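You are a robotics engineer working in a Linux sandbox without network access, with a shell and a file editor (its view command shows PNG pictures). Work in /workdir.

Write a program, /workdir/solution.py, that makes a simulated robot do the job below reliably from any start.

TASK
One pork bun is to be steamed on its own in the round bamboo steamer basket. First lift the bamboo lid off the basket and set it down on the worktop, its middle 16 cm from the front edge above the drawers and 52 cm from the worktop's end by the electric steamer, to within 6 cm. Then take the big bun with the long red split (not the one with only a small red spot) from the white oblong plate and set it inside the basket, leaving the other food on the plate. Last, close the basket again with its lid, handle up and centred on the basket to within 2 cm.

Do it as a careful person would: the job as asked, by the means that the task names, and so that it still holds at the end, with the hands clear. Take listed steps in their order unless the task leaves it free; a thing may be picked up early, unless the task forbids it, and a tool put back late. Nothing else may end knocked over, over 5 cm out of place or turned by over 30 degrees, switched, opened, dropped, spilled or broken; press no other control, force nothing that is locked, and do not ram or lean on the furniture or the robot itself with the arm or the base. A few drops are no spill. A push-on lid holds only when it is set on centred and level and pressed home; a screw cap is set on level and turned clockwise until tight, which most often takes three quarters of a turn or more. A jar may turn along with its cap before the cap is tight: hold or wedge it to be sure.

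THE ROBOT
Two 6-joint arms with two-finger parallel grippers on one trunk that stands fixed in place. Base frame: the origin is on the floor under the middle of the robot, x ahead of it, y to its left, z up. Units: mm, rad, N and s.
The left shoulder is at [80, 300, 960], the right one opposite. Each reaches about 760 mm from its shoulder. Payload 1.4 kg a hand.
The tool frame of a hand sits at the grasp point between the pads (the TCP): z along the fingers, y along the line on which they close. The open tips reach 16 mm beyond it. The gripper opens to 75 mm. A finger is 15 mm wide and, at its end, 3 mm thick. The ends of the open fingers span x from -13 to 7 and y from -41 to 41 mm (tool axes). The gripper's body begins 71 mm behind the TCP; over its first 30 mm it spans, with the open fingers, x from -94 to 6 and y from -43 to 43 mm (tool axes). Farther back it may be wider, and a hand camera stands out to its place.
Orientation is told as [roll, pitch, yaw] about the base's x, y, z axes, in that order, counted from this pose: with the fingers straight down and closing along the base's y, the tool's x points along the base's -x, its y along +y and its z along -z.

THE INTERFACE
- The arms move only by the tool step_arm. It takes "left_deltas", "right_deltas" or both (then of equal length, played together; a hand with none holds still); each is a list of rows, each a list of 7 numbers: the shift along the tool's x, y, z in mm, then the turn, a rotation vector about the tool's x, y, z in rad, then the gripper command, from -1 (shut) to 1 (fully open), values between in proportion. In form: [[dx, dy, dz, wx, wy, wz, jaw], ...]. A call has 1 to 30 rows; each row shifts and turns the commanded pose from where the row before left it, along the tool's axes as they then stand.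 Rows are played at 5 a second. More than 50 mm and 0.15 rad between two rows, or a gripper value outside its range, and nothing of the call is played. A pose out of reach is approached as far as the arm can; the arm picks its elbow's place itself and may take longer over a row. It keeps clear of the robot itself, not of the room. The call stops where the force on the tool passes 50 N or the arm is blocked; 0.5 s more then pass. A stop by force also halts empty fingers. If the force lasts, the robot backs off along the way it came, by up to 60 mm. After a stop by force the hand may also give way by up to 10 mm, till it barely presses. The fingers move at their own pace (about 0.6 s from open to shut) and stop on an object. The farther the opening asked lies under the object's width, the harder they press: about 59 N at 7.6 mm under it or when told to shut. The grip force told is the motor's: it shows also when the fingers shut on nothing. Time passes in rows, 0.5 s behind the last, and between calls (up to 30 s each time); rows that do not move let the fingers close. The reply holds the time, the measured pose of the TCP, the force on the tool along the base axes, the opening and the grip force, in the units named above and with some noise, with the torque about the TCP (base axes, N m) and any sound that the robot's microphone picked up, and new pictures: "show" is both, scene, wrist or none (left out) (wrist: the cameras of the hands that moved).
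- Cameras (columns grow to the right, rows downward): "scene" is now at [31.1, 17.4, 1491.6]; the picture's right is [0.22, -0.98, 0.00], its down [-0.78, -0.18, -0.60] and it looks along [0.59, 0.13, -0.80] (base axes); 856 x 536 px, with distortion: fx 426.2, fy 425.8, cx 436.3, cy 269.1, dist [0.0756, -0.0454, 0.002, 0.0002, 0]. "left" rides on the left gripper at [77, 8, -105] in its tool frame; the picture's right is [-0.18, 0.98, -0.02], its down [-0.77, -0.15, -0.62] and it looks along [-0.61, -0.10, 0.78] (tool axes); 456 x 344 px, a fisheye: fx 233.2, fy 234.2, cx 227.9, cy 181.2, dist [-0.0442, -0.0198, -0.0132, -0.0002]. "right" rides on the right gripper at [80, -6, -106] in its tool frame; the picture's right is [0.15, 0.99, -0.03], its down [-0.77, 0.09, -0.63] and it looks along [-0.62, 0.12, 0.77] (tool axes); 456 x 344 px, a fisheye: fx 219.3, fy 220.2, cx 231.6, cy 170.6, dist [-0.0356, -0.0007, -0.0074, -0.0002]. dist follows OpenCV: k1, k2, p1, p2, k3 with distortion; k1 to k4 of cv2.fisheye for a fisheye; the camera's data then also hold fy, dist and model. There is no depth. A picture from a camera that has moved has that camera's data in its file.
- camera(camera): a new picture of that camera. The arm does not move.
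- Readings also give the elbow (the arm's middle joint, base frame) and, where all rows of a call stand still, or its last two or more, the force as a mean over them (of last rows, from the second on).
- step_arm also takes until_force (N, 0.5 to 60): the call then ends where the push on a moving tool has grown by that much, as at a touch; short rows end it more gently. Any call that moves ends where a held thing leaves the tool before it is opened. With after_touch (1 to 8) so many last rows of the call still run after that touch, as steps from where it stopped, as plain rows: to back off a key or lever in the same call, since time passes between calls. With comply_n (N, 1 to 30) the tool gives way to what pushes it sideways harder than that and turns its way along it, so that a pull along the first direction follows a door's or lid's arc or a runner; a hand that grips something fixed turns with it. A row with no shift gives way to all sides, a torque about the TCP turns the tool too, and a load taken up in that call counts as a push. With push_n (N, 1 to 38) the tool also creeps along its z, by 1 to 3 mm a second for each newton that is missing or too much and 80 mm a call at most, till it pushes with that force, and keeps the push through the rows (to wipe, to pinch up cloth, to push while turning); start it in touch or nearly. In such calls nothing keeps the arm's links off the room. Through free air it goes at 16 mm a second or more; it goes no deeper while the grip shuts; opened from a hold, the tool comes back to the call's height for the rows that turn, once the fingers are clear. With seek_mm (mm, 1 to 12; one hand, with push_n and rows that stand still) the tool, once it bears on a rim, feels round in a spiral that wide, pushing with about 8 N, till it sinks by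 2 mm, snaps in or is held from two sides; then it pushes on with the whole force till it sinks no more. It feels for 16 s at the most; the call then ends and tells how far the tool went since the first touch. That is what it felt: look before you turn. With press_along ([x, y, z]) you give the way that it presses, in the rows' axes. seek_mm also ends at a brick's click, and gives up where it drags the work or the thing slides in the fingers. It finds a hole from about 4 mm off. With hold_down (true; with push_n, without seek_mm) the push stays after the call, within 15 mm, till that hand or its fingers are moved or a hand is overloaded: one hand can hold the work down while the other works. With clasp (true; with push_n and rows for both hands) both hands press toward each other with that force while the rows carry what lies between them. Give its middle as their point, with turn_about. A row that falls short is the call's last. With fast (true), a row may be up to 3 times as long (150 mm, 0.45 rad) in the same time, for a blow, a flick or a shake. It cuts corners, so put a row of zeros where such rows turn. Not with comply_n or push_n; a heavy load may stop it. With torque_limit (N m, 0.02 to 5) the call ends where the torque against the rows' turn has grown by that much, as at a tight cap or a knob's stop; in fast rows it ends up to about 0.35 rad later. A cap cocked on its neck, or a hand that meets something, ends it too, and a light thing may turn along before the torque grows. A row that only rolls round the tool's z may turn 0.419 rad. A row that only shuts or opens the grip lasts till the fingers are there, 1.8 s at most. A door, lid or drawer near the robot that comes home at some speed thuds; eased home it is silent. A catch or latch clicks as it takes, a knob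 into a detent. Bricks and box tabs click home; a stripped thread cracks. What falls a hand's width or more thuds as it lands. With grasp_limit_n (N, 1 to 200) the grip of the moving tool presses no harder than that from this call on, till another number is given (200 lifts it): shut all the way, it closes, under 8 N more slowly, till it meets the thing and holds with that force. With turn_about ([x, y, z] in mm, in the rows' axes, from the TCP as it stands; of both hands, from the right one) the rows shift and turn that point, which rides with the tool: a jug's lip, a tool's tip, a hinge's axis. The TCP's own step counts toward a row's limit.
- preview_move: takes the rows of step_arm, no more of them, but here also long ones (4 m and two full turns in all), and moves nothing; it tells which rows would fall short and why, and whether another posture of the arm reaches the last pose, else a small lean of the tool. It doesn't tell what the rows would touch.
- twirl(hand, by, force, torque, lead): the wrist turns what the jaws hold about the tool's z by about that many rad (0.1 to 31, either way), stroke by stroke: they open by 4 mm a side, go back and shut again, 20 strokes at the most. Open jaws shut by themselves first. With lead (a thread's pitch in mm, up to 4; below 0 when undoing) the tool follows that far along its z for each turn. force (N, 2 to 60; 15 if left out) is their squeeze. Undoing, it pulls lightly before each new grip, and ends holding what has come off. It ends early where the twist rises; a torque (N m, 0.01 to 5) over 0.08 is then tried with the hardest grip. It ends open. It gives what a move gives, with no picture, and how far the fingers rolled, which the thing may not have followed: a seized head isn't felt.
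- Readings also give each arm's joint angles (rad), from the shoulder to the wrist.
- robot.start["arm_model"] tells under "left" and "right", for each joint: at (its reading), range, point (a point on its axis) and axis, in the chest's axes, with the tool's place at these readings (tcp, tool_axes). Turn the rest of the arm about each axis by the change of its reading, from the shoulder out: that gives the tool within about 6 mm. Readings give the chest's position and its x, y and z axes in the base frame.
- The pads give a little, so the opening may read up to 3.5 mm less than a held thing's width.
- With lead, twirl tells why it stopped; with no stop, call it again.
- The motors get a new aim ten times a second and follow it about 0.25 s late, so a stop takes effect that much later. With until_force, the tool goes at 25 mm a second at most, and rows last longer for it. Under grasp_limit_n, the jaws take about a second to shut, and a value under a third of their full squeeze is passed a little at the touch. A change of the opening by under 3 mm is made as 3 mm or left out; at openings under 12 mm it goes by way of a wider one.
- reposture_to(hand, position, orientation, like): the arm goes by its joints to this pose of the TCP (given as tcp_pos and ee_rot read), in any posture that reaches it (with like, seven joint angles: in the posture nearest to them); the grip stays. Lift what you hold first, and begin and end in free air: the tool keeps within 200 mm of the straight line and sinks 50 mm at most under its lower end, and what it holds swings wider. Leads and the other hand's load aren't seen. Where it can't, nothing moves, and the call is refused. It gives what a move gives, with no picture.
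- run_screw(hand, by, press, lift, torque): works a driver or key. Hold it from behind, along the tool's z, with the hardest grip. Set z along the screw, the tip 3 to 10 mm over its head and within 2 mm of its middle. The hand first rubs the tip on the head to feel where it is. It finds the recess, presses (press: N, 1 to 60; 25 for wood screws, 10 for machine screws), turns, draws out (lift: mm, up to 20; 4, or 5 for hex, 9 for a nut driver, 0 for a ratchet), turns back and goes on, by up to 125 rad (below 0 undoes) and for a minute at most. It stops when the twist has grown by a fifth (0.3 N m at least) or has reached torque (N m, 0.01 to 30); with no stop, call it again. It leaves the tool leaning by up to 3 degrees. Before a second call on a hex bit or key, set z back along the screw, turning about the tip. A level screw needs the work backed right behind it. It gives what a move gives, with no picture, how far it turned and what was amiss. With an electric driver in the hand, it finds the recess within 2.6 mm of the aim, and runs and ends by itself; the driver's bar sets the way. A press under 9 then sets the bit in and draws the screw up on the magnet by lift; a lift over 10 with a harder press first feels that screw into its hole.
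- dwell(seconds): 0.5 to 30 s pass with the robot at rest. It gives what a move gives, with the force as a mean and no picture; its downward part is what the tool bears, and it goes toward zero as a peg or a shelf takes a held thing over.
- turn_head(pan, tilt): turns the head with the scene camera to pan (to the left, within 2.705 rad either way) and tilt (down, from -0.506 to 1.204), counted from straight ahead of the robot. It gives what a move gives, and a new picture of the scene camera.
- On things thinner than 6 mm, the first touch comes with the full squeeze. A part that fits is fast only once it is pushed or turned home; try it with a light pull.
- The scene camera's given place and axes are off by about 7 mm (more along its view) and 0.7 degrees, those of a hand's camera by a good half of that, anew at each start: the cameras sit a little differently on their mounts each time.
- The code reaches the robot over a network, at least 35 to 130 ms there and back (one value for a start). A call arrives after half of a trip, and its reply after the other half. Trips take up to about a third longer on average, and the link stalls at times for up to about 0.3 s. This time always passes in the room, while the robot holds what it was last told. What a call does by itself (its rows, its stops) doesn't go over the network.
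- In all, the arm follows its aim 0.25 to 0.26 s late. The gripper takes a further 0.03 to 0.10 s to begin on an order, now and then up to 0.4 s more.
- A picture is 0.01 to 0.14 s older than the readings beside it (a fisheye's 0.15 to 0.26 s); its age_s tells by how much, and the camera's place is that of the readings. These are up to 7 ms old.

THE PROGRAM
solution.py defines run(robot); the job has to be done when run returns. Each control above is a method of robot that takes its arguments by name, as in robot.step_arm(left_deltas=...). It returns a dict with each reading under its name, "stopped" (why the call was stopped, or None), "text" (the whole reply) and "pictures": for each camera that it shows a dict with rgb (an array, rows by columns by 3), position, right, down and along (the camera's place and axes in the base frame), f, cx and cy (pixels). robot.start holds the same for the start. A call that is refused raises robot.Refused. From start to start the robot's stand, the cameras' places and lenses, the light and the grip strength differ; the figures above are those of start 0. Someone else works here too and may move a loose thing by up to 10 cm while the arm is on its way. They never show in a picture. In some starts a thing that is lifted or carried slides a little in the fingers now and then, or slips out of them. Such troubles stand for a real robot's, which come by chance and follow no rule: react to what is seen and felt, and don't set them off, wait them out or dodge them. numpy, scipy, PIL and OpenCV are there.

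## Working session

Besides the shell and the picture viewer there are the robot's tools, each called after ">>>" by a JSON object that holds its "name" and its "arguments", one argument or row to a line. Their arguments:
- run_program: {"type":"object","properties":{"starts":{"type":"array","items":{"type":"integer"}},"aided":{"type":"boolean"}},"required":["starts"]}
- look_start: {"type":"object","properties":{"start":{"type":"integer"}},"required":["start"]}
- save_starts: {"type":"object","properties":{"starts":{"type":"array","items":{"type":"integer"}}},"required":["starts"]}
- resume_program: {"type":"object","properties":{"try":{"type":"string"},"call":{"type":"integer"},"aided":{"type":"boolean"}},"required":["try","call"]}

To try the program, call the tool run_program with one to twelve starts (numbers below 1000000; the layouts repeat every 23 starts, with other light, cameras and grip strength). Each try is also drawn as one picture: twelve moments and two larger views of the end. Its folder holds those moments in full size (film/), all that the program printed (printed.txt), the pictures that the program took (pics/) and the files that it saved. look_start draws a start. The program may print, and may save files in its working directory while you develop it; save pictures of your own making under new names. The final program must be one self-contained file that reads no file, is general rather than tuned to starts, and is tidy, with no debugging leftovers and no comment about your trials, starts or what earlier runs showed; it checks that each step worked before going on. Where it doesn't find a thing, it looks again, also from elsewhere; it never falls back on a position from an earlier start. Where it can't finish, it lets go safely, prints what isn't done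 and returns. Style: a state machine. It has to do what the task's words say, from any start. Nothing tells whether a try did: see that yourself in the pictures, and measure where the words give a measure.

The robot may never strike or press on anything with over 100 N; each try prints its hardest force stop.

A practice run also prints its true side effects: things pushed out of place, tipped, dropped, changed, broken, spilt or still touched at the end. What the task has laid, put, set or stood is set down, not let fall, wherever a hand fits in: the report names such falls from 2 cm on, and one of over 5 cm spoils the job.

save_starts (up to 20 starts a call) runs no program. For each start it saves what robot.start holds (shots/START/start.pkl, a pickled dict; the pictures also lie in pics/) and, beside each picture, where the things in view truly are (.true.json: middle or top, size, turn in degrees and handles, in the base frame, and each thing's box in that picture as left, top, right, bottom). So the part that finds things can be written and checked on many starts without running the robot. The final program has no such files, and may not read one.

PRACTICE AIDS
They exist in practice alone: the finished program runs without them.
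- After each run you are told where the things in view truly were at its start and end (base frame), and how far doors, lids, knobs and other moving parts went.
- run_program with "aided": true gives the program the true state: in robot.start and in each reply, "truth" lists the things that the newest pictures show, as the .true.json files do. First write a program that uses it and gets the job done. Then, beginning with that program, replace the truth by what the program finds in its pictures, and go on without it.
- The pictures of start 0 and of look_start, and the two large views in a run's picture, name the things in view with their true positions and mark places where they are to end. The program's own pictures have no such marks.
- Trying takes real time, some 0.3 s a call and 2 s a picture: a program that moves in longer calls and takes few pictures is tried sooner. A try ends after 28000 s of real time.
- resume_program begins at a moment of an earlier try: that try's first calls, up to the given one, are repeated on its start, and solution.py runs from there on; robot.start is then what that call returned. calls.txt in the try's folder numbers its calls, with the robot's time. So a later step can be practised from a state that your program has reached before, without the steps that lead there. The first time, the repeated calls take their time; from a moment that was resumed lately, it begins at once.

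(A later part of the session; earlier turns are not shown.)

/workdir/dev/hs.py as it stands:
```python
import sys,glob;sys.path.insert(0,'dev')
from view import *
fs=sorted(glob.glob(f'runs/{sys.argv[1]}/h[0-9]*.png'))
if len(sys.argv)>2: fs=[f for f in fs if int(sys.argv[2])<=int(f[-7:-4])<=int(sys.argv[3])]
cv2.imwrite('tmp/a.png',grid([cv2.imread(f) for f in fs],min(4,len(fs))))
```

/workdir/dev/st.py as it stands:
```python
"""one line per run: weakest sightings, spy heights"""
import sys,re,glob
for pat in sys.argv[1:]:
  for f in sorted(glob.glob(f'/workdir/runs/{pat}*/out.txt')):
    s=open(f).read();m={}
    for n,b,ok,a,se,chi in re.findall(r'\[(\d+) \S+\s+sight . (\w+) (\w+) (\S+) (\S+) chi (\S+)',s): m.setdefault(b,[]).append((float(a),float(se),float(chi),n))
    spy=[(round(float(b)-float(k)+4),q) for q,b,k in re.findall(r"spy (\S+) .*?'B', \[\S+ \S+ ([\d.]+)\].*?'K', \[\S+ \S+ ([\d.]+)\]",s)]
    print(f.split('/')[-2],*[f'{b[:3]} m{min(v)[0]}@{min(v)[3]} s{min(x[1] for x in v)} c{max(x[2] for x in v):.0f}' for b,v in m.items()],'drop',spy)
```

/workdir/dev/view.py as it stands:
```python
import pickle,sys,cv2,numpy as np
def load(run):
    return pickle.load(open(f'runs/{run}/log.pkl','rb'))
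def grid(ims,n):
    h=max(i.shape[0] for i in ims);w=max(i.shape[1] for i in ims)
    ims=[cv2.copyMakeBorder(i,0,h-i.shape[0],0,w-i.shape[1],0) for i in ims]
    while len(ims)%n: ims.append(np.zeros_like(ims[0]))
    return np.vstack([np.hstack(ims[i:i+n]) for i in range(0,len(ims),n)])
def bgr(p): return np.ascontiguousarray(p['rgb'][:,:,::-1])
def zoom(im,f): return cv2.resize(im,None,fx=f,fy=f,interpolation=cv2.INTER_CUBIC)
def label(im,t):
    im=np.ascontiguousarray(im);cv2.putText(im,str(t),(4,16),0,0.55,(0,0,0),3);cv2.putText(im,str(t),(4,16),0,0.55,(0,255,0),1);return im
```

>>> {"name": "run_program", "arguments": {
  "starts": [209,213,214,215,216,217,218,219,220,221,222,223]
}}

```text
start 209: the program ran to its end; ended at 352 s after 202 calls; force stops 0; side effects: none; picture: runs/048_start209/film.png
truly, at the start (base frame, mm): bamboo basket lid middle [570.0, 140.0, 985.0], turned -86.0 degrees; front worktop strip top [591.0, -440.0, 896.0], turned -86.0 degrees; split pork bun middle [759.0, 12.0, 919.0]; bamboo steamer middle [570.0, 140.0, 932.0], turned -86.0 degrees; top middle unit pan drawer middle [701.0, -432.0, 765.0], slid to 0.0 (shut 0.0, open 475.0); top left unit drawer middle [660.0, 116.0, 766.0], slid to 0.0 (shut 0.0, open 475.0); shumai dumpling middle [769.0, -103.0, 913.0]; shumai dumpling middle [766.0, -62.0, 913.0]; steamer timer knob middle [741.0, 278.0, 969.0], turned to 0.0 degrees (shut 0.0, open 270.0); shumai dumpling middle [798.0, -109.0, 913.0]
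truly, at the end (base frame, mm): bamboo basket lid middle [571.0, 141.0, 985.0], turned -17.0 degrees; front worktop strip top [591.0, -440.0, 896.0], turned -86.0 degrees; bamboo steamer middle [568.0, 140.0, 932.0], turned -84.0 degrees
truly, parts that move: top middle unit pan drawer slides from 0 (shut) to 475 (open) mm: 0 at the start, 0 to 0 on the way, 0 at the end; top left unit drawer slides from 0 (shut) to 475 (open) mm: 0 at the start, 0 to 0 on the way, 0 at the end; steamer timer knob turns from 0 (shut) to 270 (open) degrees: 0 at the start, 0 to 0 on the way, 0 at the end; start button slides from 0 (shut) to 2 (open) mm: -0 at the start, -0 to -0 on the way, -0 at the end; keep-warm button slides from 0 (shut) to 2 (open) mm: -0 at the start, -0 to -0 on the way, -0 at the end; left browning dial turns from 0 (shut) to 240 (open) degrees: 48 at the start, 48 to 48 on the way, 48 at the end; right stop button slides from 0 (shut) to 2 (open) mm: -0 at the start, -0 to -0 on the way, -0 at the end; left reheat button slides from 0 (shut) to 2 (open) mm: -0 at the start, -0 to -0 on the way, -0 at the end
{'take_plate': 2, 'take_lid': 2, 'take_bun': 1}
Done: the split bun is in the basket and the lid is on.

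start 213: the program ran to its end; ended at 335 s after 201 calls; force stops 0; side effects: none; picture: runs/048_start213/film.png
truly, at the start (base frame, mm): bamboo basket lid middle [589.0, 172.0, 996.0], turned -84.0 degrees; front worktop strip top [627.0, -407.0, 907.0], turned -84.0 degrees; split pork bun middle [782.0, 49.0, 929.0]; bamboo steamer top [589.0, 172.0, 923.0], turned -84.0 degrees; bamboo steamer middle [589.0, 172.0, 942.0], turned -84.0 degrees; top middle unit pan drawer middle [736.0, -397.0, 776.0], slid to 0.0 (shut 0.0, open 475.0); top left unit drawer middle [679.0, 151.0, 777.0], slid to 0.0 (shut 0.0, open 475.0)
truly, at the end (base frame, mm): bamboo basket lid middle [592.0, 173.0, 996.0], turned -15.0 degrees; front worktop strip top [627.0, -407.0, 907.0], turned -84.0 degrees; bamboo steamer middle [589.0, 172.0, 942.0], turned -84.0 degrees
truly, parts that move: top middle unit pan drawer slides from 0 (shut) to 475 (open) mm: 0 at the start, 0 to 0 on the way, 0 at the end; top left unit drawer slides from 0 (shut) to 475 (open) mm: 0 at the start, 0 to 0 on the way, 0 at the end; start button slides from 0 (shut) to 2 (open) mm: -0 at the start, -0 to -0 on the way, -0 at the end; keep-warm button slides from 0 (shut) to 2 (open) mm: -0 at the start, -0 to -0 on the way, -0 at the end; steamer timer knob turns from 0 (shut) to 270 (open) degrees: 0 at the start, 0 to 0 on the way, 0 at the end; left browning dial turns from 0 (shut) to 240 (open) degrees: 48 at the start, 48 to 48 on the way, 48 at the end; left stop button slides from 0 (shut) to 2 (open) mm: -0 at the start, -0 to -0 on the way, -0 at the end; left reheat button slides from 0 (shut) to 2 (open) mm: -0 at the start, -0 to -0 on the way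, -0 at the end
{'take_plate': 2, 'take_lid': 2, 'take_bun': 1}
Done: the split bun is in the basket and the lid is on.

start 214: the program ran to its end; ended at 341 s after 199 calls; force stops 0; side effects: none; picture: runs/048_start214/film.png
truly, at the start (base frame, mm): bamboo basket lid middle [504.0, 73.0, 993.0], turned -87.0 degrees; front worktop strip top [510.0, -507.0, 904.0], turned -87.0 degrees; split pork bun middle [689.0, -60.0, 927.0]; bamboo steamer middle [504.0, 73.0, 939.0], turned -87.0 degrees; steamer timer knob middle [678.0, 206.0, 977.0], turned to 0.0 degrees (shut 0.0, open 270.0); top middle unit pan drawer middle [620.0, -503.0, 773.0], slid to 0.0 (shut 0.0, open 475.0); keep-warm button middle [688.0, 154.0, 959.0], slid to -0.0 (shut 0.0, open 2.0); shumai dumpling middle [696.0, -175.0, 921.0]; shumai dumpling middle [694.0, -134.0, 921.0]; start button middle [689.0, 119.0, 959.0], slid to -0.0 (shut 0.0, open 2.0); shumai dumpling middle [725.0, -182.0, 920.0]; top left unit drawer middle [593.0, 46.0, 774.0], slid to 0.0 (shut 0.0, open 475.0); shumai dumpling middle [726.0, -145.0, 922.0]
truly, at the end (base frame, mm): bamboo basket lid middle [505.0, 75.0, 993.0], turned -139.0 degrees; front worktop strip top [510.0, -507.0, 904.0], turned -87.0 degrees; bamboo steamer middle [503.0, 74.0, 939.0], turned -89.0 degrees
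truly, parts that move: steamer timer knob turns from 0 (shut) to 270 (open) degrees: 0 at the start, 0 to 0 on the way, 0 at the end; top middle unit pan drawer slides from 0 (shut) to 475 (open) mm: 0 at the start, 0 to 0 on the way, 0 at the end; keep-warm button slides from 0 (shut) to 2 (open) mm: -0 at the start, -0 to -0 on the way, -0 at the end; start button slides from 0 (shut) to 2 (open) mm: -0 at the start, -0 to -0 on the way, -0 at the end; top left unit drawer slides from 0 (shut) to 475 (open) mm: 0 at the start, 0 to 0 on the way, 0 at the end; left browning dial turns from 0 (shut) to 240 (open) degrees: 48 at the start, 48 to 48 on the way, 48 at the end; left stop button slides from 0 (shut) to 2 (open) mm: -0 at the start, -0 to -0 on the way, -0 at the end; right stop button slides from 0 (shut) to 2 (open) mm: -0 at the start, -0 to -0 on the way, -0 at the end
{'take_plate': 2, 'take_lid': 2, 'take_bun': 1}
Done: the split bun is in the basket and the lid is on.

start 215: the program ran to its end; ended at 481 s after 315 calls; force stops 0; side effects: none; picture: runs/048_start215/film.png
truly, at the start (base frame, mm): bamboo basket lid middle [488.0, 135.0, 991.0], turned -86.0 degrees; split pork bun middle [676.0, 6.0, 924.0]; bamboo steamer top [488.0, 135.0, 918.0], turned -86.0 degrees; bamboo steamer middle [488.0, 135.0, 938.0], turned -86.0 degrees; top middle unit pan drawer middle [617.0, -438.0, 771.0], slid to 0.0 (shut 0.0, open 475.0); shumai dumpling middle [686.0, -108.0, 919.0]; shumai dumpling middle [683.0, -67.0, 919.0]; shumai dumpling middle [715.0, -114.0, 918.0]
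truly, at the end (base frame, mm): bamboo basket lid middle [430.0, 131.0, 991.0], turned 50.0 degrees; front worktop strip top [508.0, -445.0, 902.0], turned -86.0 degrees; split pork bun middle [427.0, 131.0, 934.0]; bamboo steamer middle [427.0, 128.0, 938.0], turned -85.0 degrees; top middle unit pan drawer middle [617.0, -438.0, 771.0], slid to 0.0 (shut 0.0, open 475.0)
truly, parts that move: top middle unit pan drawer slides from 0 (shut) to 475 (open) mm: 0 at the start, 0 to 0 on the way, 0 at the end; start button slides from 0 (shut) to 2 (open) mm: -0 at the start, -0 to -0 on the way, -0 at the end; top left unit drawer slides from 0 (shut) to 475 (open) mm: 0 at the start, 0 to 0 on the way, 0 at the end; keep-warm button slides from 0 (shut) to 2 (open) mm: -0 at the start, -0 to -0 on the way, -0 at the end; steamer timer knob turns from 0 (shut) to 270 (open) degrees: 0 at the start, 0 to 0 on the way, 0 at the end; right browning dial turns from 0 (shut) to 240 (open) degrees: 48 at the start, 48 to 48 on the way, 48 at the end; right stop button slides from 0 (shut) to 2 (open) mm: -0 at the start, -0 to -0 on the way, -0 at the end; left browning dial turns from 0 (shut) to 240 (open) degrees: 48 at the start, 48 to 48 on the way, 48 at the end
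{'take_plate': 2, 'take_lid': 3, 'take_bun': 2, 'recover': 2}
place_bun: the basket is not seen where it was
seat_lid: stopped in row 5 (left hand): the held thing left the tool; the commanded pose is now the measured one
Done: the split bun is in the basket and the lid is on.

start 216: the program ran to its end; ended at 358 s after 204 calls; force stops 0; side effects: none; picture: runs/048_start216/film.png
truly, at the start (base frame, mm): bamboo basket lid middle [483.0, 142.0, 979.0], turned -84.0 degrees; front worktop strip top [516.0, -437.0, 890.0], turned -84.0 degrees; split pork bun middle [675.0, 18.0, 913.0]; bamboo steamer top [483.0, 142.0, 906.0], turned -84.0 degrees; bamboo steamer middle [483.0, 142.0, 926.0], turned -84.0 degrees; top middle unit pan drawer middle [625.0, -427.0, 760.0], slid to 0.0 (shut 0.0, open 475.0); shumai dumpling middle [687.0, -96.0, 908.0]; shumai dumpling middle [683.0, -55.0, 908.0]
truly, at the end (base frame, mm): bamboo basket lid middle [482.0, 140.0, 979.0], turned -20.0 degrees; front worktop strip top [516.0, -437.0, 890.0], turned -84.0 degrees; bamboo steamer middle [483.0, 142.0, 926.0], turned -84.0 degrees; steamer timer knob middle [651.0, 284.0, 963.0], turned to 0.0 degrees (shut 0.0, open 270.0)
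truly, parts that move: top middle unit pan drawer slides from 0 (shut) to 475 (open) mm: 0 at the start, 0 to 0 on the way, 0 at the end; start button slides from 0 (shut) to 2 (open) mm: -0 at the start, -0 to -0 on the way, -0 at the end; top left unit drawer slides from 0 (shut) to 475 (open) mm: 0 at the start, 0 to 0 on the way, 0 at the end; keep-warm button slides from 0 (shut) to 2 (open) mm: -0 at the start, -0 to -0 on the way, -0 at the end; steamer timer knob turns from 0 (shut) to 270 (open) degrees: 0 at the start, 0 to 0 on the way, 0 at the end; left browning dial turns from 0 (shut) to 240 (open) degrees: 48 at the start, 48 to 48 on the way, 48 at the end; left stop button slides from 0 (shut) to 2 (open) mm: -0 at the start, -0 to -0 on the way, -0 at the end; right stop button slides from 0 (shut) to 2 (open) mm: -0 at the start, -0 to -0 on the way, -0 at the end
{'take_plate': 2, 'take_lid': 2, 'take_bun': 1}
Done: the split bun is in the basket and the lid is on.

start 217: the program ran to its end; ended at 346 s after 204 calls; force stops 0; side effects: none; picture: runs/048_start217/film.png
truly, at the start (base frame, mm): bamboo basket lid middle [542.0, 114.0, 994.0], turned -94.0 degrees; front worktop strip top [475.0, -463.0, 905.0], turned -94.0 degrees; split pork bun middle [709.0, -42.0, 928.0]; bamboo steamer middle [542.0, 114.0, 941.0], turned -94.0 degrees; top middle unit pan drawer middle [584.0, -472.0, 775.0], slid to 0.0 (shut 0.0, open 475.0); top left unit drawer middle [627.0, 76.0, 775.0], slid to 0.0 (shut 0.0, open 475.0); shumai dumpling middle [702.0, -157.0, 922.0]; shumai dumpling middle [704.0, -116.0, 923.0]; shumai dumpling middle [729.0, -167.0, 922.0]; steamer timer knob middle [732.0, 224.0, 978.0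], turned to 0.0 degrees (shut 0.0, open 270.0)
truly, at the end (base frame, mm): bamboo basket lid middle [544.0, 114.0, 994.0], turned -21.0 degrees; front worktop strip top [475.0, -463.0, 905.0], turned -94.0 degrees; bamboo steamer middle [542.0, 113.0, 941.0], turned -94.0 degrees; top middle unit pan drawer middle [584.0, -472.0, 775.0], slid to 0.0 (shut 0.0, open 475.0)
truly, parts that move: top middle unit pan drawer slides from 0 (shut) to 475 (open) mm: 0 at the start, 0 to 0 on the way, 0 at the end; top left unit drawer slides from 0 (shut) to 475 (open) mm: 0 at the start, 0 to 0 on the way, 0 at the end; steamer timer knob turns from 0 (shut) to 270 (open) degrees: 0 at the start, 0 to 0 on the way, 0 at the end; keep-warm button slides from 0 (shut) to 2 (open) mm: -0 at the start, -0 to -0 on the way, -0 at the end; start button slides from 0 (shut) to 2 (open) mm: -0 at the start, -0 to -0 on the way, -0 at the end; left browning dial turns from 0 (shut) to 240 (open) degrees: 48 at the start, 48 to 48 on the way, 48 at the end; left stop button slides from 0 (shut) to 2 (open) mm: -0 at the start, -0 to -0 on the way, -0 at the end; right browning dial turns from 0 (shut) to 240 (open) degrees: 48 at the start, 48 to 48 on the way, 48 at the end
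{'take_plate': 2, 'take_lid': 2, 'take_bun': 1}
Done: the split bun is in the basket and the lid is on.

start 218: the program ran to its end; ended at 459 s after 267 calls; force stops 0; side effects: none; picture: runs/048_start218/film.png
truly, at the start (base frame, mm): bamboo basket lid middle [558.0, 210.0, 998.0], turned -92.0 degrees; split pork bun middle [730.0, 61.0, 931.0]; bamboo steamer top [558.0, 210.0, 925.0], turned -92.0 degrees; bamboo steamer middle [558.0, 210.0, 945.0], turned -92.0 degrees; top middle unit pan drawer middle [623.0, -374.0, 778.0], slid to 0.0 (shut 0.0, open 475.0); top left unit drawer middle [644.0, 176.0, 779.0], slid to 0.0 (shut 0.0, open 475.0); second left unit drawer middle [644.0, 176.0, 637.0], slid to 0.0 (shut 0.0, open 475.0); steamer timer knob middle [743.0, 328.0, 982.0], turned to 0.0 degrees (shut 0.0, open 270.0)
truly, at the end (base frame, mm): bamboo basket lid middle [510.0, 274.0, 998.0], turned -5.0 degrees; front worktop strip top [513.0, -369.0, 909.0], turned -92.0 degrees; bamboo steamer middle [508.0, 274.0, 945.0], turned -89.0 degrees
truly, parts that move: top middle unit pan drawer slides from 0 (shut) to 475 (open) mm: 0 at the start, 0 to 0 on the way, 0 at the end; top left unit drawer slides from 0 (shut) to 475 (open) mm: 0 at the start, 0 to 0 on the way, 0 at the end; second left unit drawer slides from 0 (shut) to 475 (open) mm: 0 at the start, 0 to 0 on the way, 0 at the end; steamer timer knob turns from 0 (shut) to 270 (open) degrees: 0 at the start, 0 to 0 on the way, 0 at the end; keep-warm button slides from 0 (shut) to 2 (open) mm: -0 at the start, -0 to -0 on the way, -0 at the end; start button slides from 0 (shut) to 2 (open) mm: -0 at the start, -0 to -0 on the way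, -0 at the end; left browning dial turns from 0 (shut) to 240 (open) degrees: 48 at the start, 48 to 48 on the way, 48 at the end; left stop button slides from 0 (shut) to 2 (open) mm: -0 at the start, -0 to -0 on the way, -0 at the end
{'take_plate': 2, 'take_lid': 2, 'take_bun': 3, 'recover': 1}
place_bun: the basket is not seen where it was
Done: the split bun is in the basket and the lid is on.

start 219: the program ran to its end; ended at 327 s after 198 calls; force stops 0; side effects: none; picture: runs/048_start219/film.png
truly, at the start (base frame, mm): bamboo basket lid middle [628.0, -37.0, 992.0], turned -87.0 degrees; front worktop strip top [633.0, -617.0, 903.0], turned -87.0 degrees; split pork bun middle [813.0, -171.0, 926.0]; bamboo steamer middle [628.0, -37.0, 939.0], turned -87.0 degrees; top left unit drawer middle [717.0, -64.0, 773.0], slid to 0.0 (shut 0.0, open 475.0); shumai dumpling middle [819.0, -285.0, 921.0]; shumai dumpling middle [817.0, -244.0, 921.0]
truly, at the end (base frame, mm): bamboo basket lid middle [627.0, -35.0, 992.0], turned -154.0 degrees; front worktop strip top [633.0, -617.0, 903.0], turned -87.0 degrees; bamboo steamer middle [627.0, -37.0, 939.0], turned -87.0 degrees
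truly, parts that move: top left unit drawer slides from 0 (shut) to 475 (open) mm: 0 at the start, 0 to 0 on the way, 0 at the end; start button slides from 0 (shut) to 2 (open) mm: -0 at the start, -0 to -0 on the way, -0 at the end; keep-warm button slides from 0 (shut) to 2 (open) mm: -0 at the start, -0 to -0 on the way, -0 at the end; steamer timer knob turns from 0 (shut) to 270 (open) degrees: 0 at the start, 0 to 0 on the way, 0 at the end; left browning dial turns from 0 (shut) to 240 (open) degrees: 48 at the start, 48 to 48 on the way, 48 at the end; left stop button slides from 0 (shut) to 2 (open) mm: -0 at the start, -0 to -0 on the way, -0 at the end; top middle unit pan drawer slides from 0 (shut) to 475 (open) mm: 0 at the start, 0 to 0 on the way, 0 at the end; left reheat button slides from 0 (shut) to 2 (open) mm: -0 at the start, -0 to -0 on the way, -0 at the end
{'take_plate': 2, 'take_lid': 2, 'take_bun': 1}
Done: the split bun is in the basket and the lid is on.

start 220: the program ran to its end; ended at 345 s after 188 calls; force stops 0; side effects: none; picture: runs/048_start220/film.png
truly, at the start (base frame, mm): bamboo basket lid middle [506.0, 142.0, 998.0], turned -90.0 degrees; front worktop strip top [481.0, -438.0, 909.0], turned -90.0 degrees; split pork bun middle [684.0, -1.0, 932.0]; bamboo steamer middle [506.0, 142.0, 945.0], turned -90.0 degrees; top middle unit pan drawer middle [591.0, -439.0, 778.0], slid to 0.0 (shut 0.0, open 475.0); top left unit drawer middle [594.0, 111.0, 779.0], slid to 0.0 (shut 0.0, open 475.0); steamer timer knob middle [687.0, 266.0, 982.0], turned to 0.0 degrees (shut 0.0, open 270.0); keep-warm button middle [695.0, 214.0, 964.0], slid to -0.0 (shut 0.0, open 2.0); start button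 middle [694.0, 179.0, 964.0], slid to -0.0 (shut 0.0, open 2.0); second left unit drawer middle [594.0, 111.0, 638.0], slid to 0.0 (shut 0.0, open 475.0)
truly, at the end (base frame, mm): bamboo basket lid middle [506.0, 140.0, 998.0], turned -19.0 degrees; front worktop strip top [481.0, -438.0, 909.0], turned -90.0 degrees; bamboo steamer middle [506.0, 142.0, 945.0], turned -90.0 degrees; top middle unit pan drawer middle [591.0, -439.0, 778.0], slid to 0.0 (shut 0.0, open 475.0)
truly, parts that move: top middle unit pan drawer slides from 0 (shut) to 475 (open) mm: 0 at the start, 0 to 0 on the way, 0 at the end; top left unit drawer slides from 0 (shut) to 475 (open) mm: 0 at the start, 0 to 0 on the way, 0 at the end; steamer timer knob turns from 0 (shut) to 270 (open) degrees: 0 at the start, 0 to 0 on the way, 0 at the end; keep-warm button slides from 0 (shut) to 2 (open) mm: -0 at the start, -0 to -0 on the way, -0 at the end; start button slides from 0 (shut) to 2 (open) mm: -0 at the start, -0 to -0 on the way, -0 at the end; second left unit drawer slides from 0 (shut) to 475 (open) mm: 0 at the start, 0 to 0 on the way, 0 at the end; left browning dial turns from 0 (shut) to 240 (open) degrees: 48 at the start, 48 to 48 on the way, 48 at the end; right stop button slides from 0 (shut) to 2 (open) mm: -0 at the start, -0 to -0 on the way, -0 at the end
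{'take_plate': 2, 'take_lid': 2, 'take_bun': 1}
Done: the split bun is in the basket and the lid is on.

start 221: the program ran to its end; ended at 400 s after 281 calls; force stops 0; side effects: none; picture: runs/048_start221/film.png
truly, at the start (base frame, mm): bamboo basket lid middle [494.0, 65.0, 982.0], turned -91.0 degrees; front worktop strip top [458.0, -514.0, 893.0], turned -91.0 degrees; split pork bun middle [669.0, -81.0, 916.0]; bamboo steamer middle [494.0, 65.0, 929.0], turned -91.0 degrees; steamer timer knob middle [678.0, 186.0, 966.0], turned to 0.0 degrees (shut 0.0, open 270.0); keep-warm button middle [684.0, 133.0, 948.0], slid to -0.0 (shut 0.0, open 2.0); top middle unit pan drawer middle [568.0, -518.0, 762.0], slid to 0.0 (shut 0.0, open 475.0); start button middle [683.0, 98.0, 948.0], slid to -0.0 (shut 0.0, open 2.0)
truly, at the end (base frame, mm): bamboo basket lid middle [499.0, 68.0, 982.0], turned -139.0 degrees; front worktop strip top [458.0, -514.0, 893.0], turned -91.0 degrees; split pork bun middle [498.0, 69.0, 925.0]; bamboo steamer middle [497.0, 67.0, 929.0], turned -92.0 degrees; top middle unit pan drawer middle [568.0, -518.0, 762.0], slid to 0.0 (shut 0.0, open 475.0)
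truly, parts that move: steamer timer knob turns from 0 (shut) to 270 (open) degrees: 0 at the start, 0 to 0 on the way, 0 at the end; keep-warm button slides from 0 (shut) to 2 (open) mm: -0 at the start, -0 to -0 on the way, -0 at the end; top middle unit pan drawer slides from 0 (shut) to 475 (open) mm: 0 at the start, 0 to 0 on the way, 0 at the end; start button slides from 0 (shut) to 2 (open) mm: -0 at the start, -0 to -0 on the way, -0 at the end; top left unit drawer slides from 0 (shut) to 475 (open) mm: 0 at the start, 0 to 0 on the way, 0 at the end; left browning dial turns from 0 (shut) to 240 (open) degrees: 48 at the start, 48 to 48 on the way, 48 at the end; left stop button slides from 0 (shut) to 2 (open) mm: -0 at the start, -0 to -0 on the way, -0 at the end; left reheat button slides from 0 (shut) to 2 (open) mm: -0 at the start, -0 to -0 on the way, -0 at the end
{'take_plate': 2, 'take_lid': 2, 'take_bun': 1}
Done: the split bun is in the basket and the lid is on.

start 222: the program ran to its end; ended at 349 s after 205 calls; force stops 0; side effects: none; picture: runs/048_start222/film.png
truly, at the start (base frame, mm): bamboo basket lid middle [526.0, 209.0, 990.0], turned -84.0 degrees; front worktop strip top [566.0, -370.0, 901.0], turned -84.0 degrees; split pork bun middle [719.0, 86.0, 924.0]; bamboo steamer top [526.0, 209.0, 917.0], turned -84.0 degrees; bamboo steamer middle [526.0, 209.0, 936.0], turned -84.0 degrees; top left unit drawer middle [616.0, 187.0, 771.0], slid to 0.0 (shut 0.0, open 475.0); top middle unit pan drawer middle [675.0, -359.0, 770.0], slid to 0.0 (shut 0.0, open 475.0); steamer timer knob middle [692.0, 352.0, 974.0], turned to 0.0 degrees (shut 0.0, open 270.0); keep-warm button middle [705.0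, 301.0, 956.0], slid to -0.0 (shut 0.0, open 2.0); start button middle [708.0, 266.0, 956.0], slid to -0.0 (shut 0.0, open 2.0); second left unit drawer middle [616.0, 187.0, 629.0], slid to 0.0 (shut 0.0, open 475.0)
truly, at the end (base frame, mm): bamboo basket lid middle [529.0, 207.0, 990.0], turned -13.0 degrees; front worktop strip top [566.0, -370.0, 901.0], turned -84.0 degrees; bamboo steamer middle [526.0, 209.0, 936.0], turned -83.0 degrees; steamer timer knob middle [692.0, 352.0, 974.0], turned to 0.0 degrees (shut 0.0, open 270.0)
truly, parts that move: top left unit drawer slides from 0 (shut) to 475 (open) mm: 0 at the start, 0 to 0 on the way, 0 at the end; top middle unit pan drawer slides from 0 (shut) to 475 (open) mm: 0 at the start, 0 to 0 on the way, 0 at the end; steamer timer knob turns from 0 (shut) to 270 (open) degrees: 0 at the start, 0 to 0 on the way, 0 at the end; keep-warm button slides from 0 (shut) to 2 (open) mm: -0 at the start, -0 to -0 on the way, -0 at the end; start button slides from 0 (shut) to 2 (open) mm: -0 at the start, -0 to -0 on the way, -0 at the end; second left unit drawer slides from 0 (shut) to 475 (open) mm: 0 at the start, 0 to 0 on the way, 0 at the end; left browning dial turns from 0 (shut) to 240 (open) degrees: 48 at the start, 48 to 48 on the way, 48 at the end; left stop button slides from 0 (shut) to 2 (open) mm: -0 at the start, -0 to -0 on the way, -0 at the end
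{'take_plate': 2, 'take_lid': 2, 'take_bun': 1}
Done: the split bun is in the basket and the lid is on.

start 223: the program ran to its end; ended at 355 s after 202 calls; force stops 0; side effects: none; picture: runs/048_start223/film.png
truly, at the start (base frame, mm): bamboo basket lid middle [452.0, 126.0, 995.0], turned -91.0 degrees; front worktop strip top [423.0, -453.0, 906.0], turned -91.0 degrees; split pork bun middle [629.0, -18.0, 929.0]; bamboo steamer middle [452.0, 126.0, 942.0], turned -91.0 degrees; steamer timer knob middle [633.0, 249.0, 979.0], turned to 0.0 degrees (shut 0.0, open 270.0); keep-warm button middle [640.0, 196.0, 961.0], slid to -0.0 (shut 0.0, open 2.0); start button middle [639.0, 161.0, 961.0], slid to -0.0 (shut 0.0, open 2.0); top middle unit pan drawer middle [532.0, -455.0, 775.0], slid to 0.0 (shut 0.0, open 475.0); top left unit drawer middle [539.0, 95.0, 776.0], slid to 0.0 (shut 0.0, open 475.0)
truly, at the end (base frame, mm): bamboo basket lid middle [449.0, 124.0, 995.0], turned -21.0 degrees; front worktop strip top [423.0, -453.0, 906.0], turned -91.0 degrees; bamboo steamer middle [450.0, 127.0, 942.0], turned -90.0 degrees; top middle unit pan drawer middle [532.0, -455.0, 775.0], slid to 0.0 (shut 0.0, open 475.0); dutch oven lid middle [706.0, -389.0, 1064.0], turned -53.0 degrees; steamer timer knob middle [633.0, 249.0, 979.0], turned to 0.0 degrees (shut 0.0, open 270.0)
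truly, parts that move: steamer timer knob turns from 0 (shut) to 270 (open) degrees: 0 at the start, 0 to 0 on the way, 0 at the end; keep-warm button slides from 0 (shut) to 2 (open) mm: -0 at the start, -0 to -0 on the way, -0 at the end; start button slides from 0 (shut) to 2 (open) mm: -0 at the start, -0 to -0 on the way, -0 at the end; top middle unit pan drawer slides from 0 (shut) to 475 (open) mm: 0 at the start, 0 to 0 on the way, 0 at the end; top left unit drawer slides from 0 (shut) to 475 (open) mm: 0 at the start, 0 to 0 on the way, 0 at the end; left browning dial turns from 0 (shut) to 240 (open) degrees: 48 at the start, 48 to 48 on the way, 48 at the end; right stop button slides from 0 (shut) to 2 (open) mm: -0 at the start, -0 to -0 on the way, -0 at the end; left stop button slides from 0 (shut) to 2 (open) mm: -0 at the start, -0 to -0 on the way, -0 at the end
{'take_plate': 2, 'take_lid': 2, 'take_bun': 1}
Done: the split bun is in the basket and the lid is on.
```

```bash
cd /workdir && cat dev/check.py; OMP_NUM_THREADS=1 python3 dev/check.py 048; python3 dev/st.py 048 | head -40
```

```text
"""measure unaided runs from their head pictures and draw a contact sheet: lid laid | bun in | end"""
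import sys, glob, json, re, os, types
sys.path.insert(0, '/workdir/dev')
import numpy as np, cv2, sol as S
np.set_printoptions(precision=0, suppress=True)
def pic(f):
    d = json.load(open(f[:-4] + '.json')); d['rgb'] = cv2.imread(f)[:, :, ::-1]; return d
def crop(f, view, j, tag):
    px = view.project(j.worktop @ np.array([(x, y, z) for x in (20, 470) for y in (-40, -920) for z in (0, 60)]))
    (x0, y0), (x1, y1) = np.maximum(px.min(0), 0).astype(int), px.max(0).astype(int)
    im = cv2.resize(cv2.imread(f)[y0:y1, x0:x1], (440, 200), interpolation=cv2.INTER_CUBIC)
    for c, w in (((0, 0, 0), 3), ((0, 255, 0), 1)): cv2.putText(im, tag, (4, 14), 0, 0.45, c, w)
    return im
rows = []
for run in sorted(r for p in sys.argv[1:] for r in glob.glob(f'/workdir/runs/{p}*')):
    j = S.Job.__new__(S.Job); j.arms = [types.SimpleNamespace(foot=np.array([0, 0, 960.]))]
    j.worktop = j.basket = j.lid = j.plate = j.bun = j.earlier = None; j.bun_inside = False
    calls = dict((int(l.split()[0]), l.split()[3]) for l in open(run + '/calls.txt') if l[0].isdigit())
    first = laid = inside = last = None; name = run.split('start')[-1]; notes = []
    files = sorted(glob.glob(run + '/pics/*_scene.png'))[2:]
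    for f in files:
        v = S.View(pic(f)); j.plate = None
        try: j.take_in(v)
        except S.Setback as e: notes.append(f'{os.path.basename(f)[:3]} {e}'); continue
        W = j.worktop.inverse()
        if first is None: first = W @ j.basket.p, j.plate
        if laid is None and not j.lid_on:
            at = W @ j.lid.p - first[0] + [165, -250, 0]
            laid = crop(f, v, j, f'{name} lid laid'); notes.append(f'lid laid {at[0]:.0f}/{-at[1]:.0f}')
        if inside is None and j.bun_inside: inside = crop(f, v, j, 'bun in')
        last = crop(f, v, j, 'end')
    if first: notes.append(f'plate off {S.apart(j.plate.p, first[1].p):.0f} mm {(j.plate.yaw - first[1].yaw) / S.DEG:.0f} deg')
    print(name, '; '.join(notes))
    rows.append(np.hstack([x if x is not None else np.zeros((200, 440, 3), np.uint8) for x in (laid, inside, last)]))
for k in range(0, len(rows), 6): cv2.imwrite(f'/workdir/tmp/sheet{k // 6}.png', np.vstack(rows[k:k + 6]))
209 lid laid 140/507; plate off 1 mm 0 deg
213 lid laid 143/502; plate off 8 mm 0 deg
214 lid laid 160/518; plate off 6 mm 0 deg
215 lid laid 159/517; plate off 3 mm 1 deg
216 lid laid 161/519; plate off 5 mm 0 deg
217 lid laid 160/517; plate off 6 mm 2 deg
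218 lid laid 164/525; plate off 8 mm 1 deg
219 lid laid 161/515; plate off 2 mm 0 deg
220 lid laid 160/514; plate off 8 mm 2 deg
221 lid laid 165/521; plate off 4 mm 1 deg
222 lid laid 166/529; plate off 12 mm 3 deg
223 lid laid 154/518; plate off 2 mm 0 deg
048_start209 CLO m0.86@48 s0.63 c5 PLA m0.69@175 s0.53 c6 BAS m0.71@102 s0.64 c10 LID m0.97@126 s0.78 c4 drop []
048_start213 CLO m0.81@54 s0.6 c5 PLA m0.74@88 s0.53 c7 BAS m0.83@106 s0.65 c3 LID m0.97@131 s0.61 c3 drop []
048_start214 CLO m0.61@49 s0.68 c2 PLA m0.81@176 s0.69 c3 BAS m0.92@102 s0.66 c7 LID m0.98@129 s0.72 c1 drop []
048_start215 CLO m0.86@52 s0.67 c4 PLA m0.75@96 s0.64 c3 BAS m0.39@107 s0.53 c5 LID m0.93@161 s0.57 c2 drop []
048_start216 CLO m0.89@52 s0.66 c4 PLA m0.7@178 s0.65 c16 BAS m0.92@153 s0.66 c5 LID m0.99@121 s0.76 c2 drop []
048_start217 CLO m0.83@54 s0.63 c3 PLA m0.62@182 s0.53 c7 BAS m0.71@103 s0.54 c4 LID m1.0@125 s0.82 c3 drop []
048_start218 CLO m0.82@55 s0.64 c2 PLA m0.79@244 s0.69 c5 BAS m0.11@137 s0.53 c2 LID m0.92@154 s0.77 c3 drop []
048_start219 CLO m0.91@50 s0.57 c3 PLA m0.74@176 s0.55 c4 BAS m0.86@103 s0.54 c8 LID m0.95@123 s0.5 c1 drop []
048_start220 CLO m0.88@53 s0.57 c2 PLA m0.81@166 s0.56 c4 BAS m0.75@97 s0.64 c3 LID m0.93@114 s0.62 c3 drop []
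048_start221 CLO m0.92@52 s0.7 c1 PLA m0.8@257 s0.76 c4 BAS m0.79@141 s0.58 c3 LID m1.0@122 s0.72 c2 drop []
048_start222 CLO m0.82@55 s0.68 c4 PLA m0.69@93 s0.53 c4 BAS m0.71@103 s0.65 c2 LID m0.9@127 s0.68 c5 drop []
048_start223 CLO m0.86@49 s0.67 c5 PLA m0.78@178 s0.61 c6 BAS m0.88@102 s0.66 c3 LID m1.0@122 s0.82 c3 drop []
```

```bash
cd /workdir && cat dev/o.sh; sed -n '/SEAT_LID/,/TAKE_PLATE/p' runs/048_start221/out.txt | grep -v "sight" | cut -c1-170
```

```text
#!/bin/sh
# usage: o.sh run from to
awk -v a=${2:-0} -v b=${3:-9999} '{if(substr($1,1,1)=="["){n=substr($1,2)+0}; if(n>=a&&n<=b)print}' /workdir/runs/$1/out.txt | sed 's/ err .*//; s/  */ /g; s/yNone t//; s/ [0-9]*s\]/]/; s/\[ /[/g' | grep -v 'grip . [0-9.]* [0-9.]* 0.0' | cut -c1-200
[135 227s] SEAT_LID
[138 234s]   grip l 14 13.7 0.0
[141 240s]   watch 0.94 0.42 guess [-2.1 -0.6 96.9] seen [-1.1 -5.4 95.4] [-1.8 -2.4] true 
[144 242s]   watch 0.87 0.38 guess [ 0.8  0.9 84.1] seen [ 1.3  1.3 85. ] [-0.9 -1.1] true 
[152 249s]   touch r None [2.  1.5 6.8]
[154 250s]   watch 0.96 0.39 guess [ 2.8  1.9 70.2] seen [ 1.5  2.3 70.5] [ 1.3 -0.5] true 
[160 256s]   settle r [ 0.9  1.2 -1.6] slack 32
[162 257s]   watch 0.87 0.38 guess [ 4.2 -0.2 81.8] seen [ 5.  -0.7 80.7] [-0.4  0.5] true 
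[168 262s]   watch 0.88 0.40 guess [ 2.1 -2.4 84.7] seen [ 1.4 -1.6 84.5] [-0.4 -0.4] true 
[173 266s]   touch r None [0.  0.5 4.7]
[175 267s]   watch 0.94 0.40 guess [ 3.3 -1.1 68.2] seen [ 1.5 -0.7 68.7] [ 0.7 -0.4] true 
[179 271s]   watch 0.94 0.40 guess [-3.4  1.4 82.9] seen [-1.2 -0.7 82.4] [-0.7  0.7] true 
[183 274s]   watch 0.85 0.40 guess [-3.6  1.1 82.5] seen [-3.1  0.5 81.3] [-0.2  0.5] true 
[189 279s]   touch r None [0.4 1.1 5. ]
[191 280s]   watch 0.94 0.39 guess [-2.2  3.1 68.4] seen [-3.5  4.4 70.8] [ 1.2 -0.9] true 
[196 284s]   watch 0.91 0.39 guess [ 0.3  1.1 83.1] seen [-0.7  2.3 81.5] [-0.5  0.6] true 
[199 286s]   watch 0.84 0.41 guess [ 0.8  2.3 82.1] seen [ 0.8  2.5 81.9] [-0.3  0.6] true 
[205 292s]   touch r None [0.8 2.2 6.5]
[207 293s]   watch 0.96 0.39 guess [ 2.7  5.3 70. ] seen [ 1.1  3.3 70.8] [ 1.2 -0.9] true 
[213 298s]   settle r [0.5 0.6 2.9] slack 34
[215 299s]   watch 0.87 0.39 guess [-0.7 -1.9 86.3] seen [ 0.4 -2.4 85.6] [-0.5 -0.3] true 
[223 306s]   touch r None [-0.2  0.2  4. ]
[225 307s]   watch 0.91 0.38 guess [-1.4 -2.5 67.5] seen [-3.  -1.3 67.9] [-0.2 -0.4] true 
[233 314s]   watch 0.91 0.38 guess [-1.2 -0.8 84.6] seen [-1.2 -0.8 83. ] [1.8 3.2] true 
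[239 319s]   touch r None [0.9 0.5 0.7]
[240 320s]   grip r 36 35.6 0.1
[247 335s]   basket [ 166.2 -247.     0. ] lid [ 167.9 -245.4   63.5] [ 0.  -0.6] strap 36 plate [ 162.  -779.2] 0.8 bun True
[247 335s] TAKE_PLATE
```

View /workdir/tmp/sheet0.png

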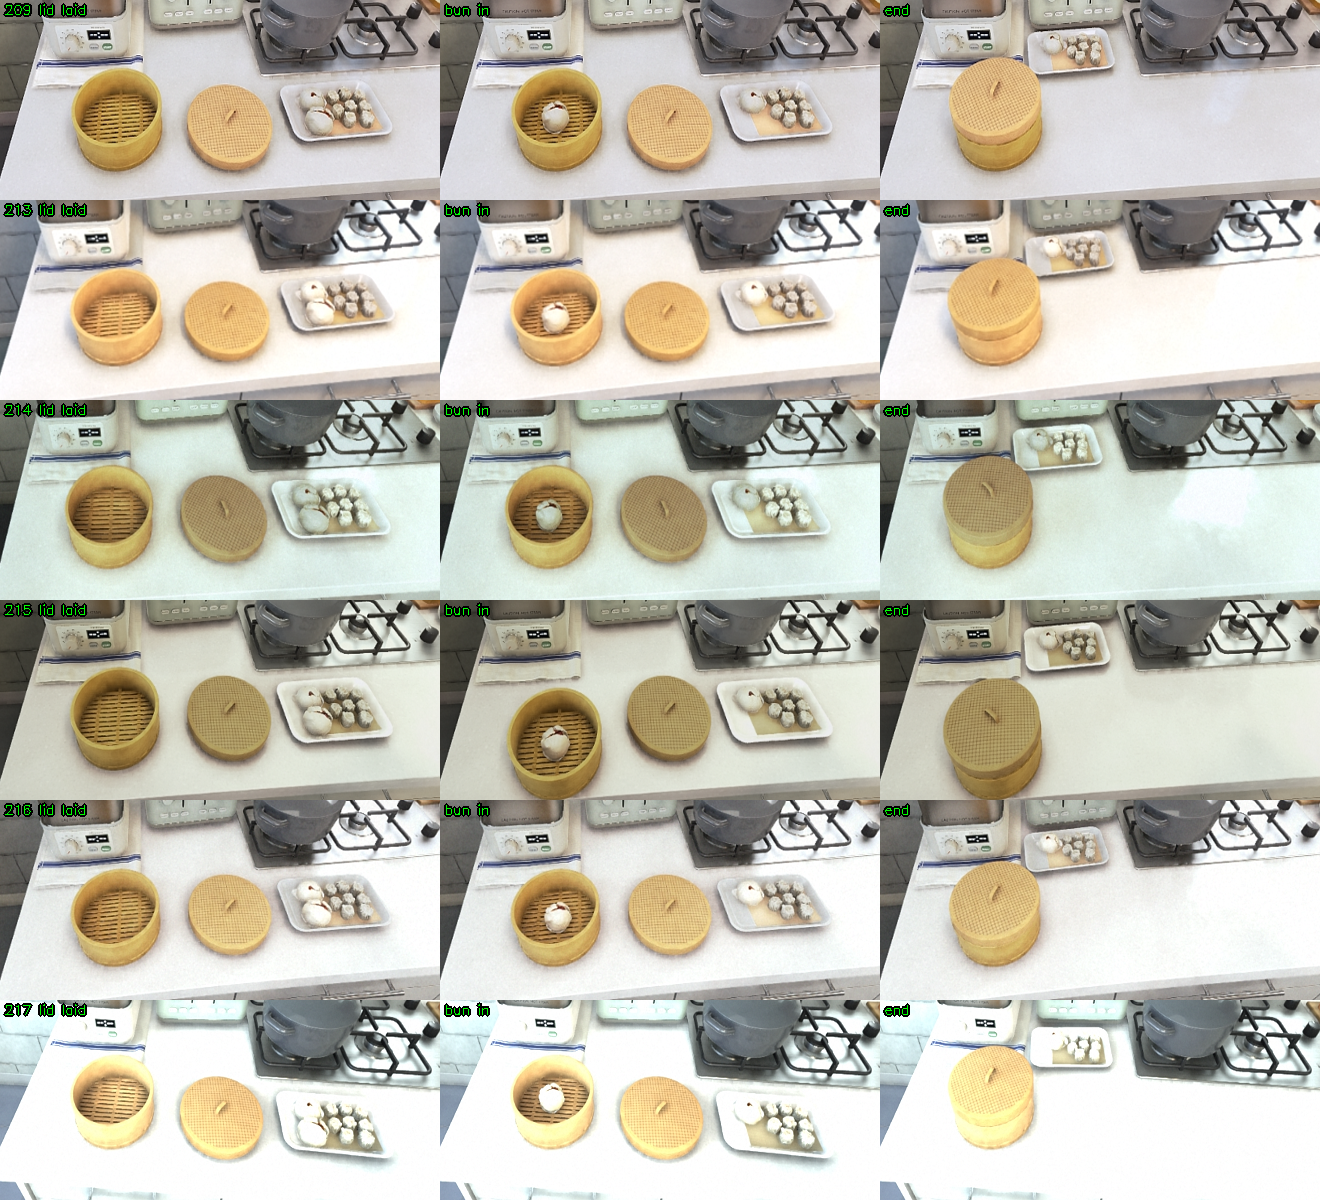

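View /workdir/tmp/sheet1.png

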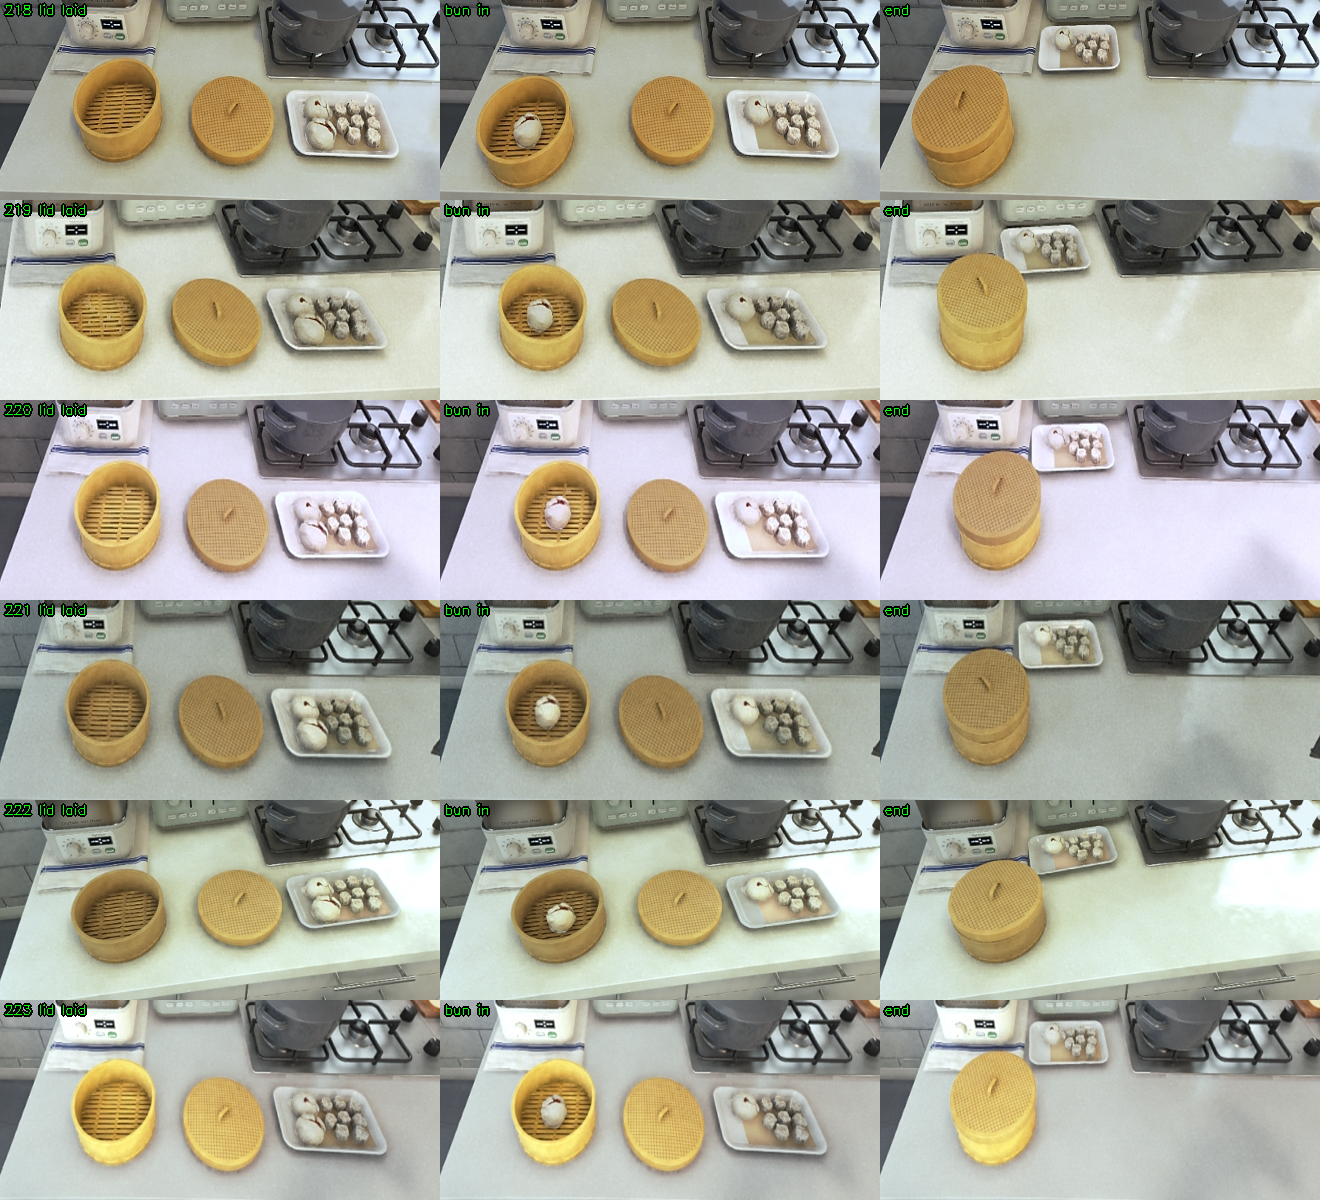

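```bash
cd /workdir && dev/o.sh 048_start214 44 60; python3 dev/hs.py 048_start214 44 56
```

```text
[45] sight r CLOSED_BASKET True 0.96 0.81 chi 1.4 d [-1.6 -4.6 -0.1]
[45] plan_lid_move right m 19 take m19 y86 l58 leave m32 y13 l58
[46] grip r 50 49.7 0.1
[49] sight r CLOSED_BASKET True 0.61 0.75 chi 0.2 d [0.8 -0. -1.8]
[52] sight r CLOSED_BASKET True 0.63 0.68 chi 0.6 d [2.2 -2.3 -0.4]
```

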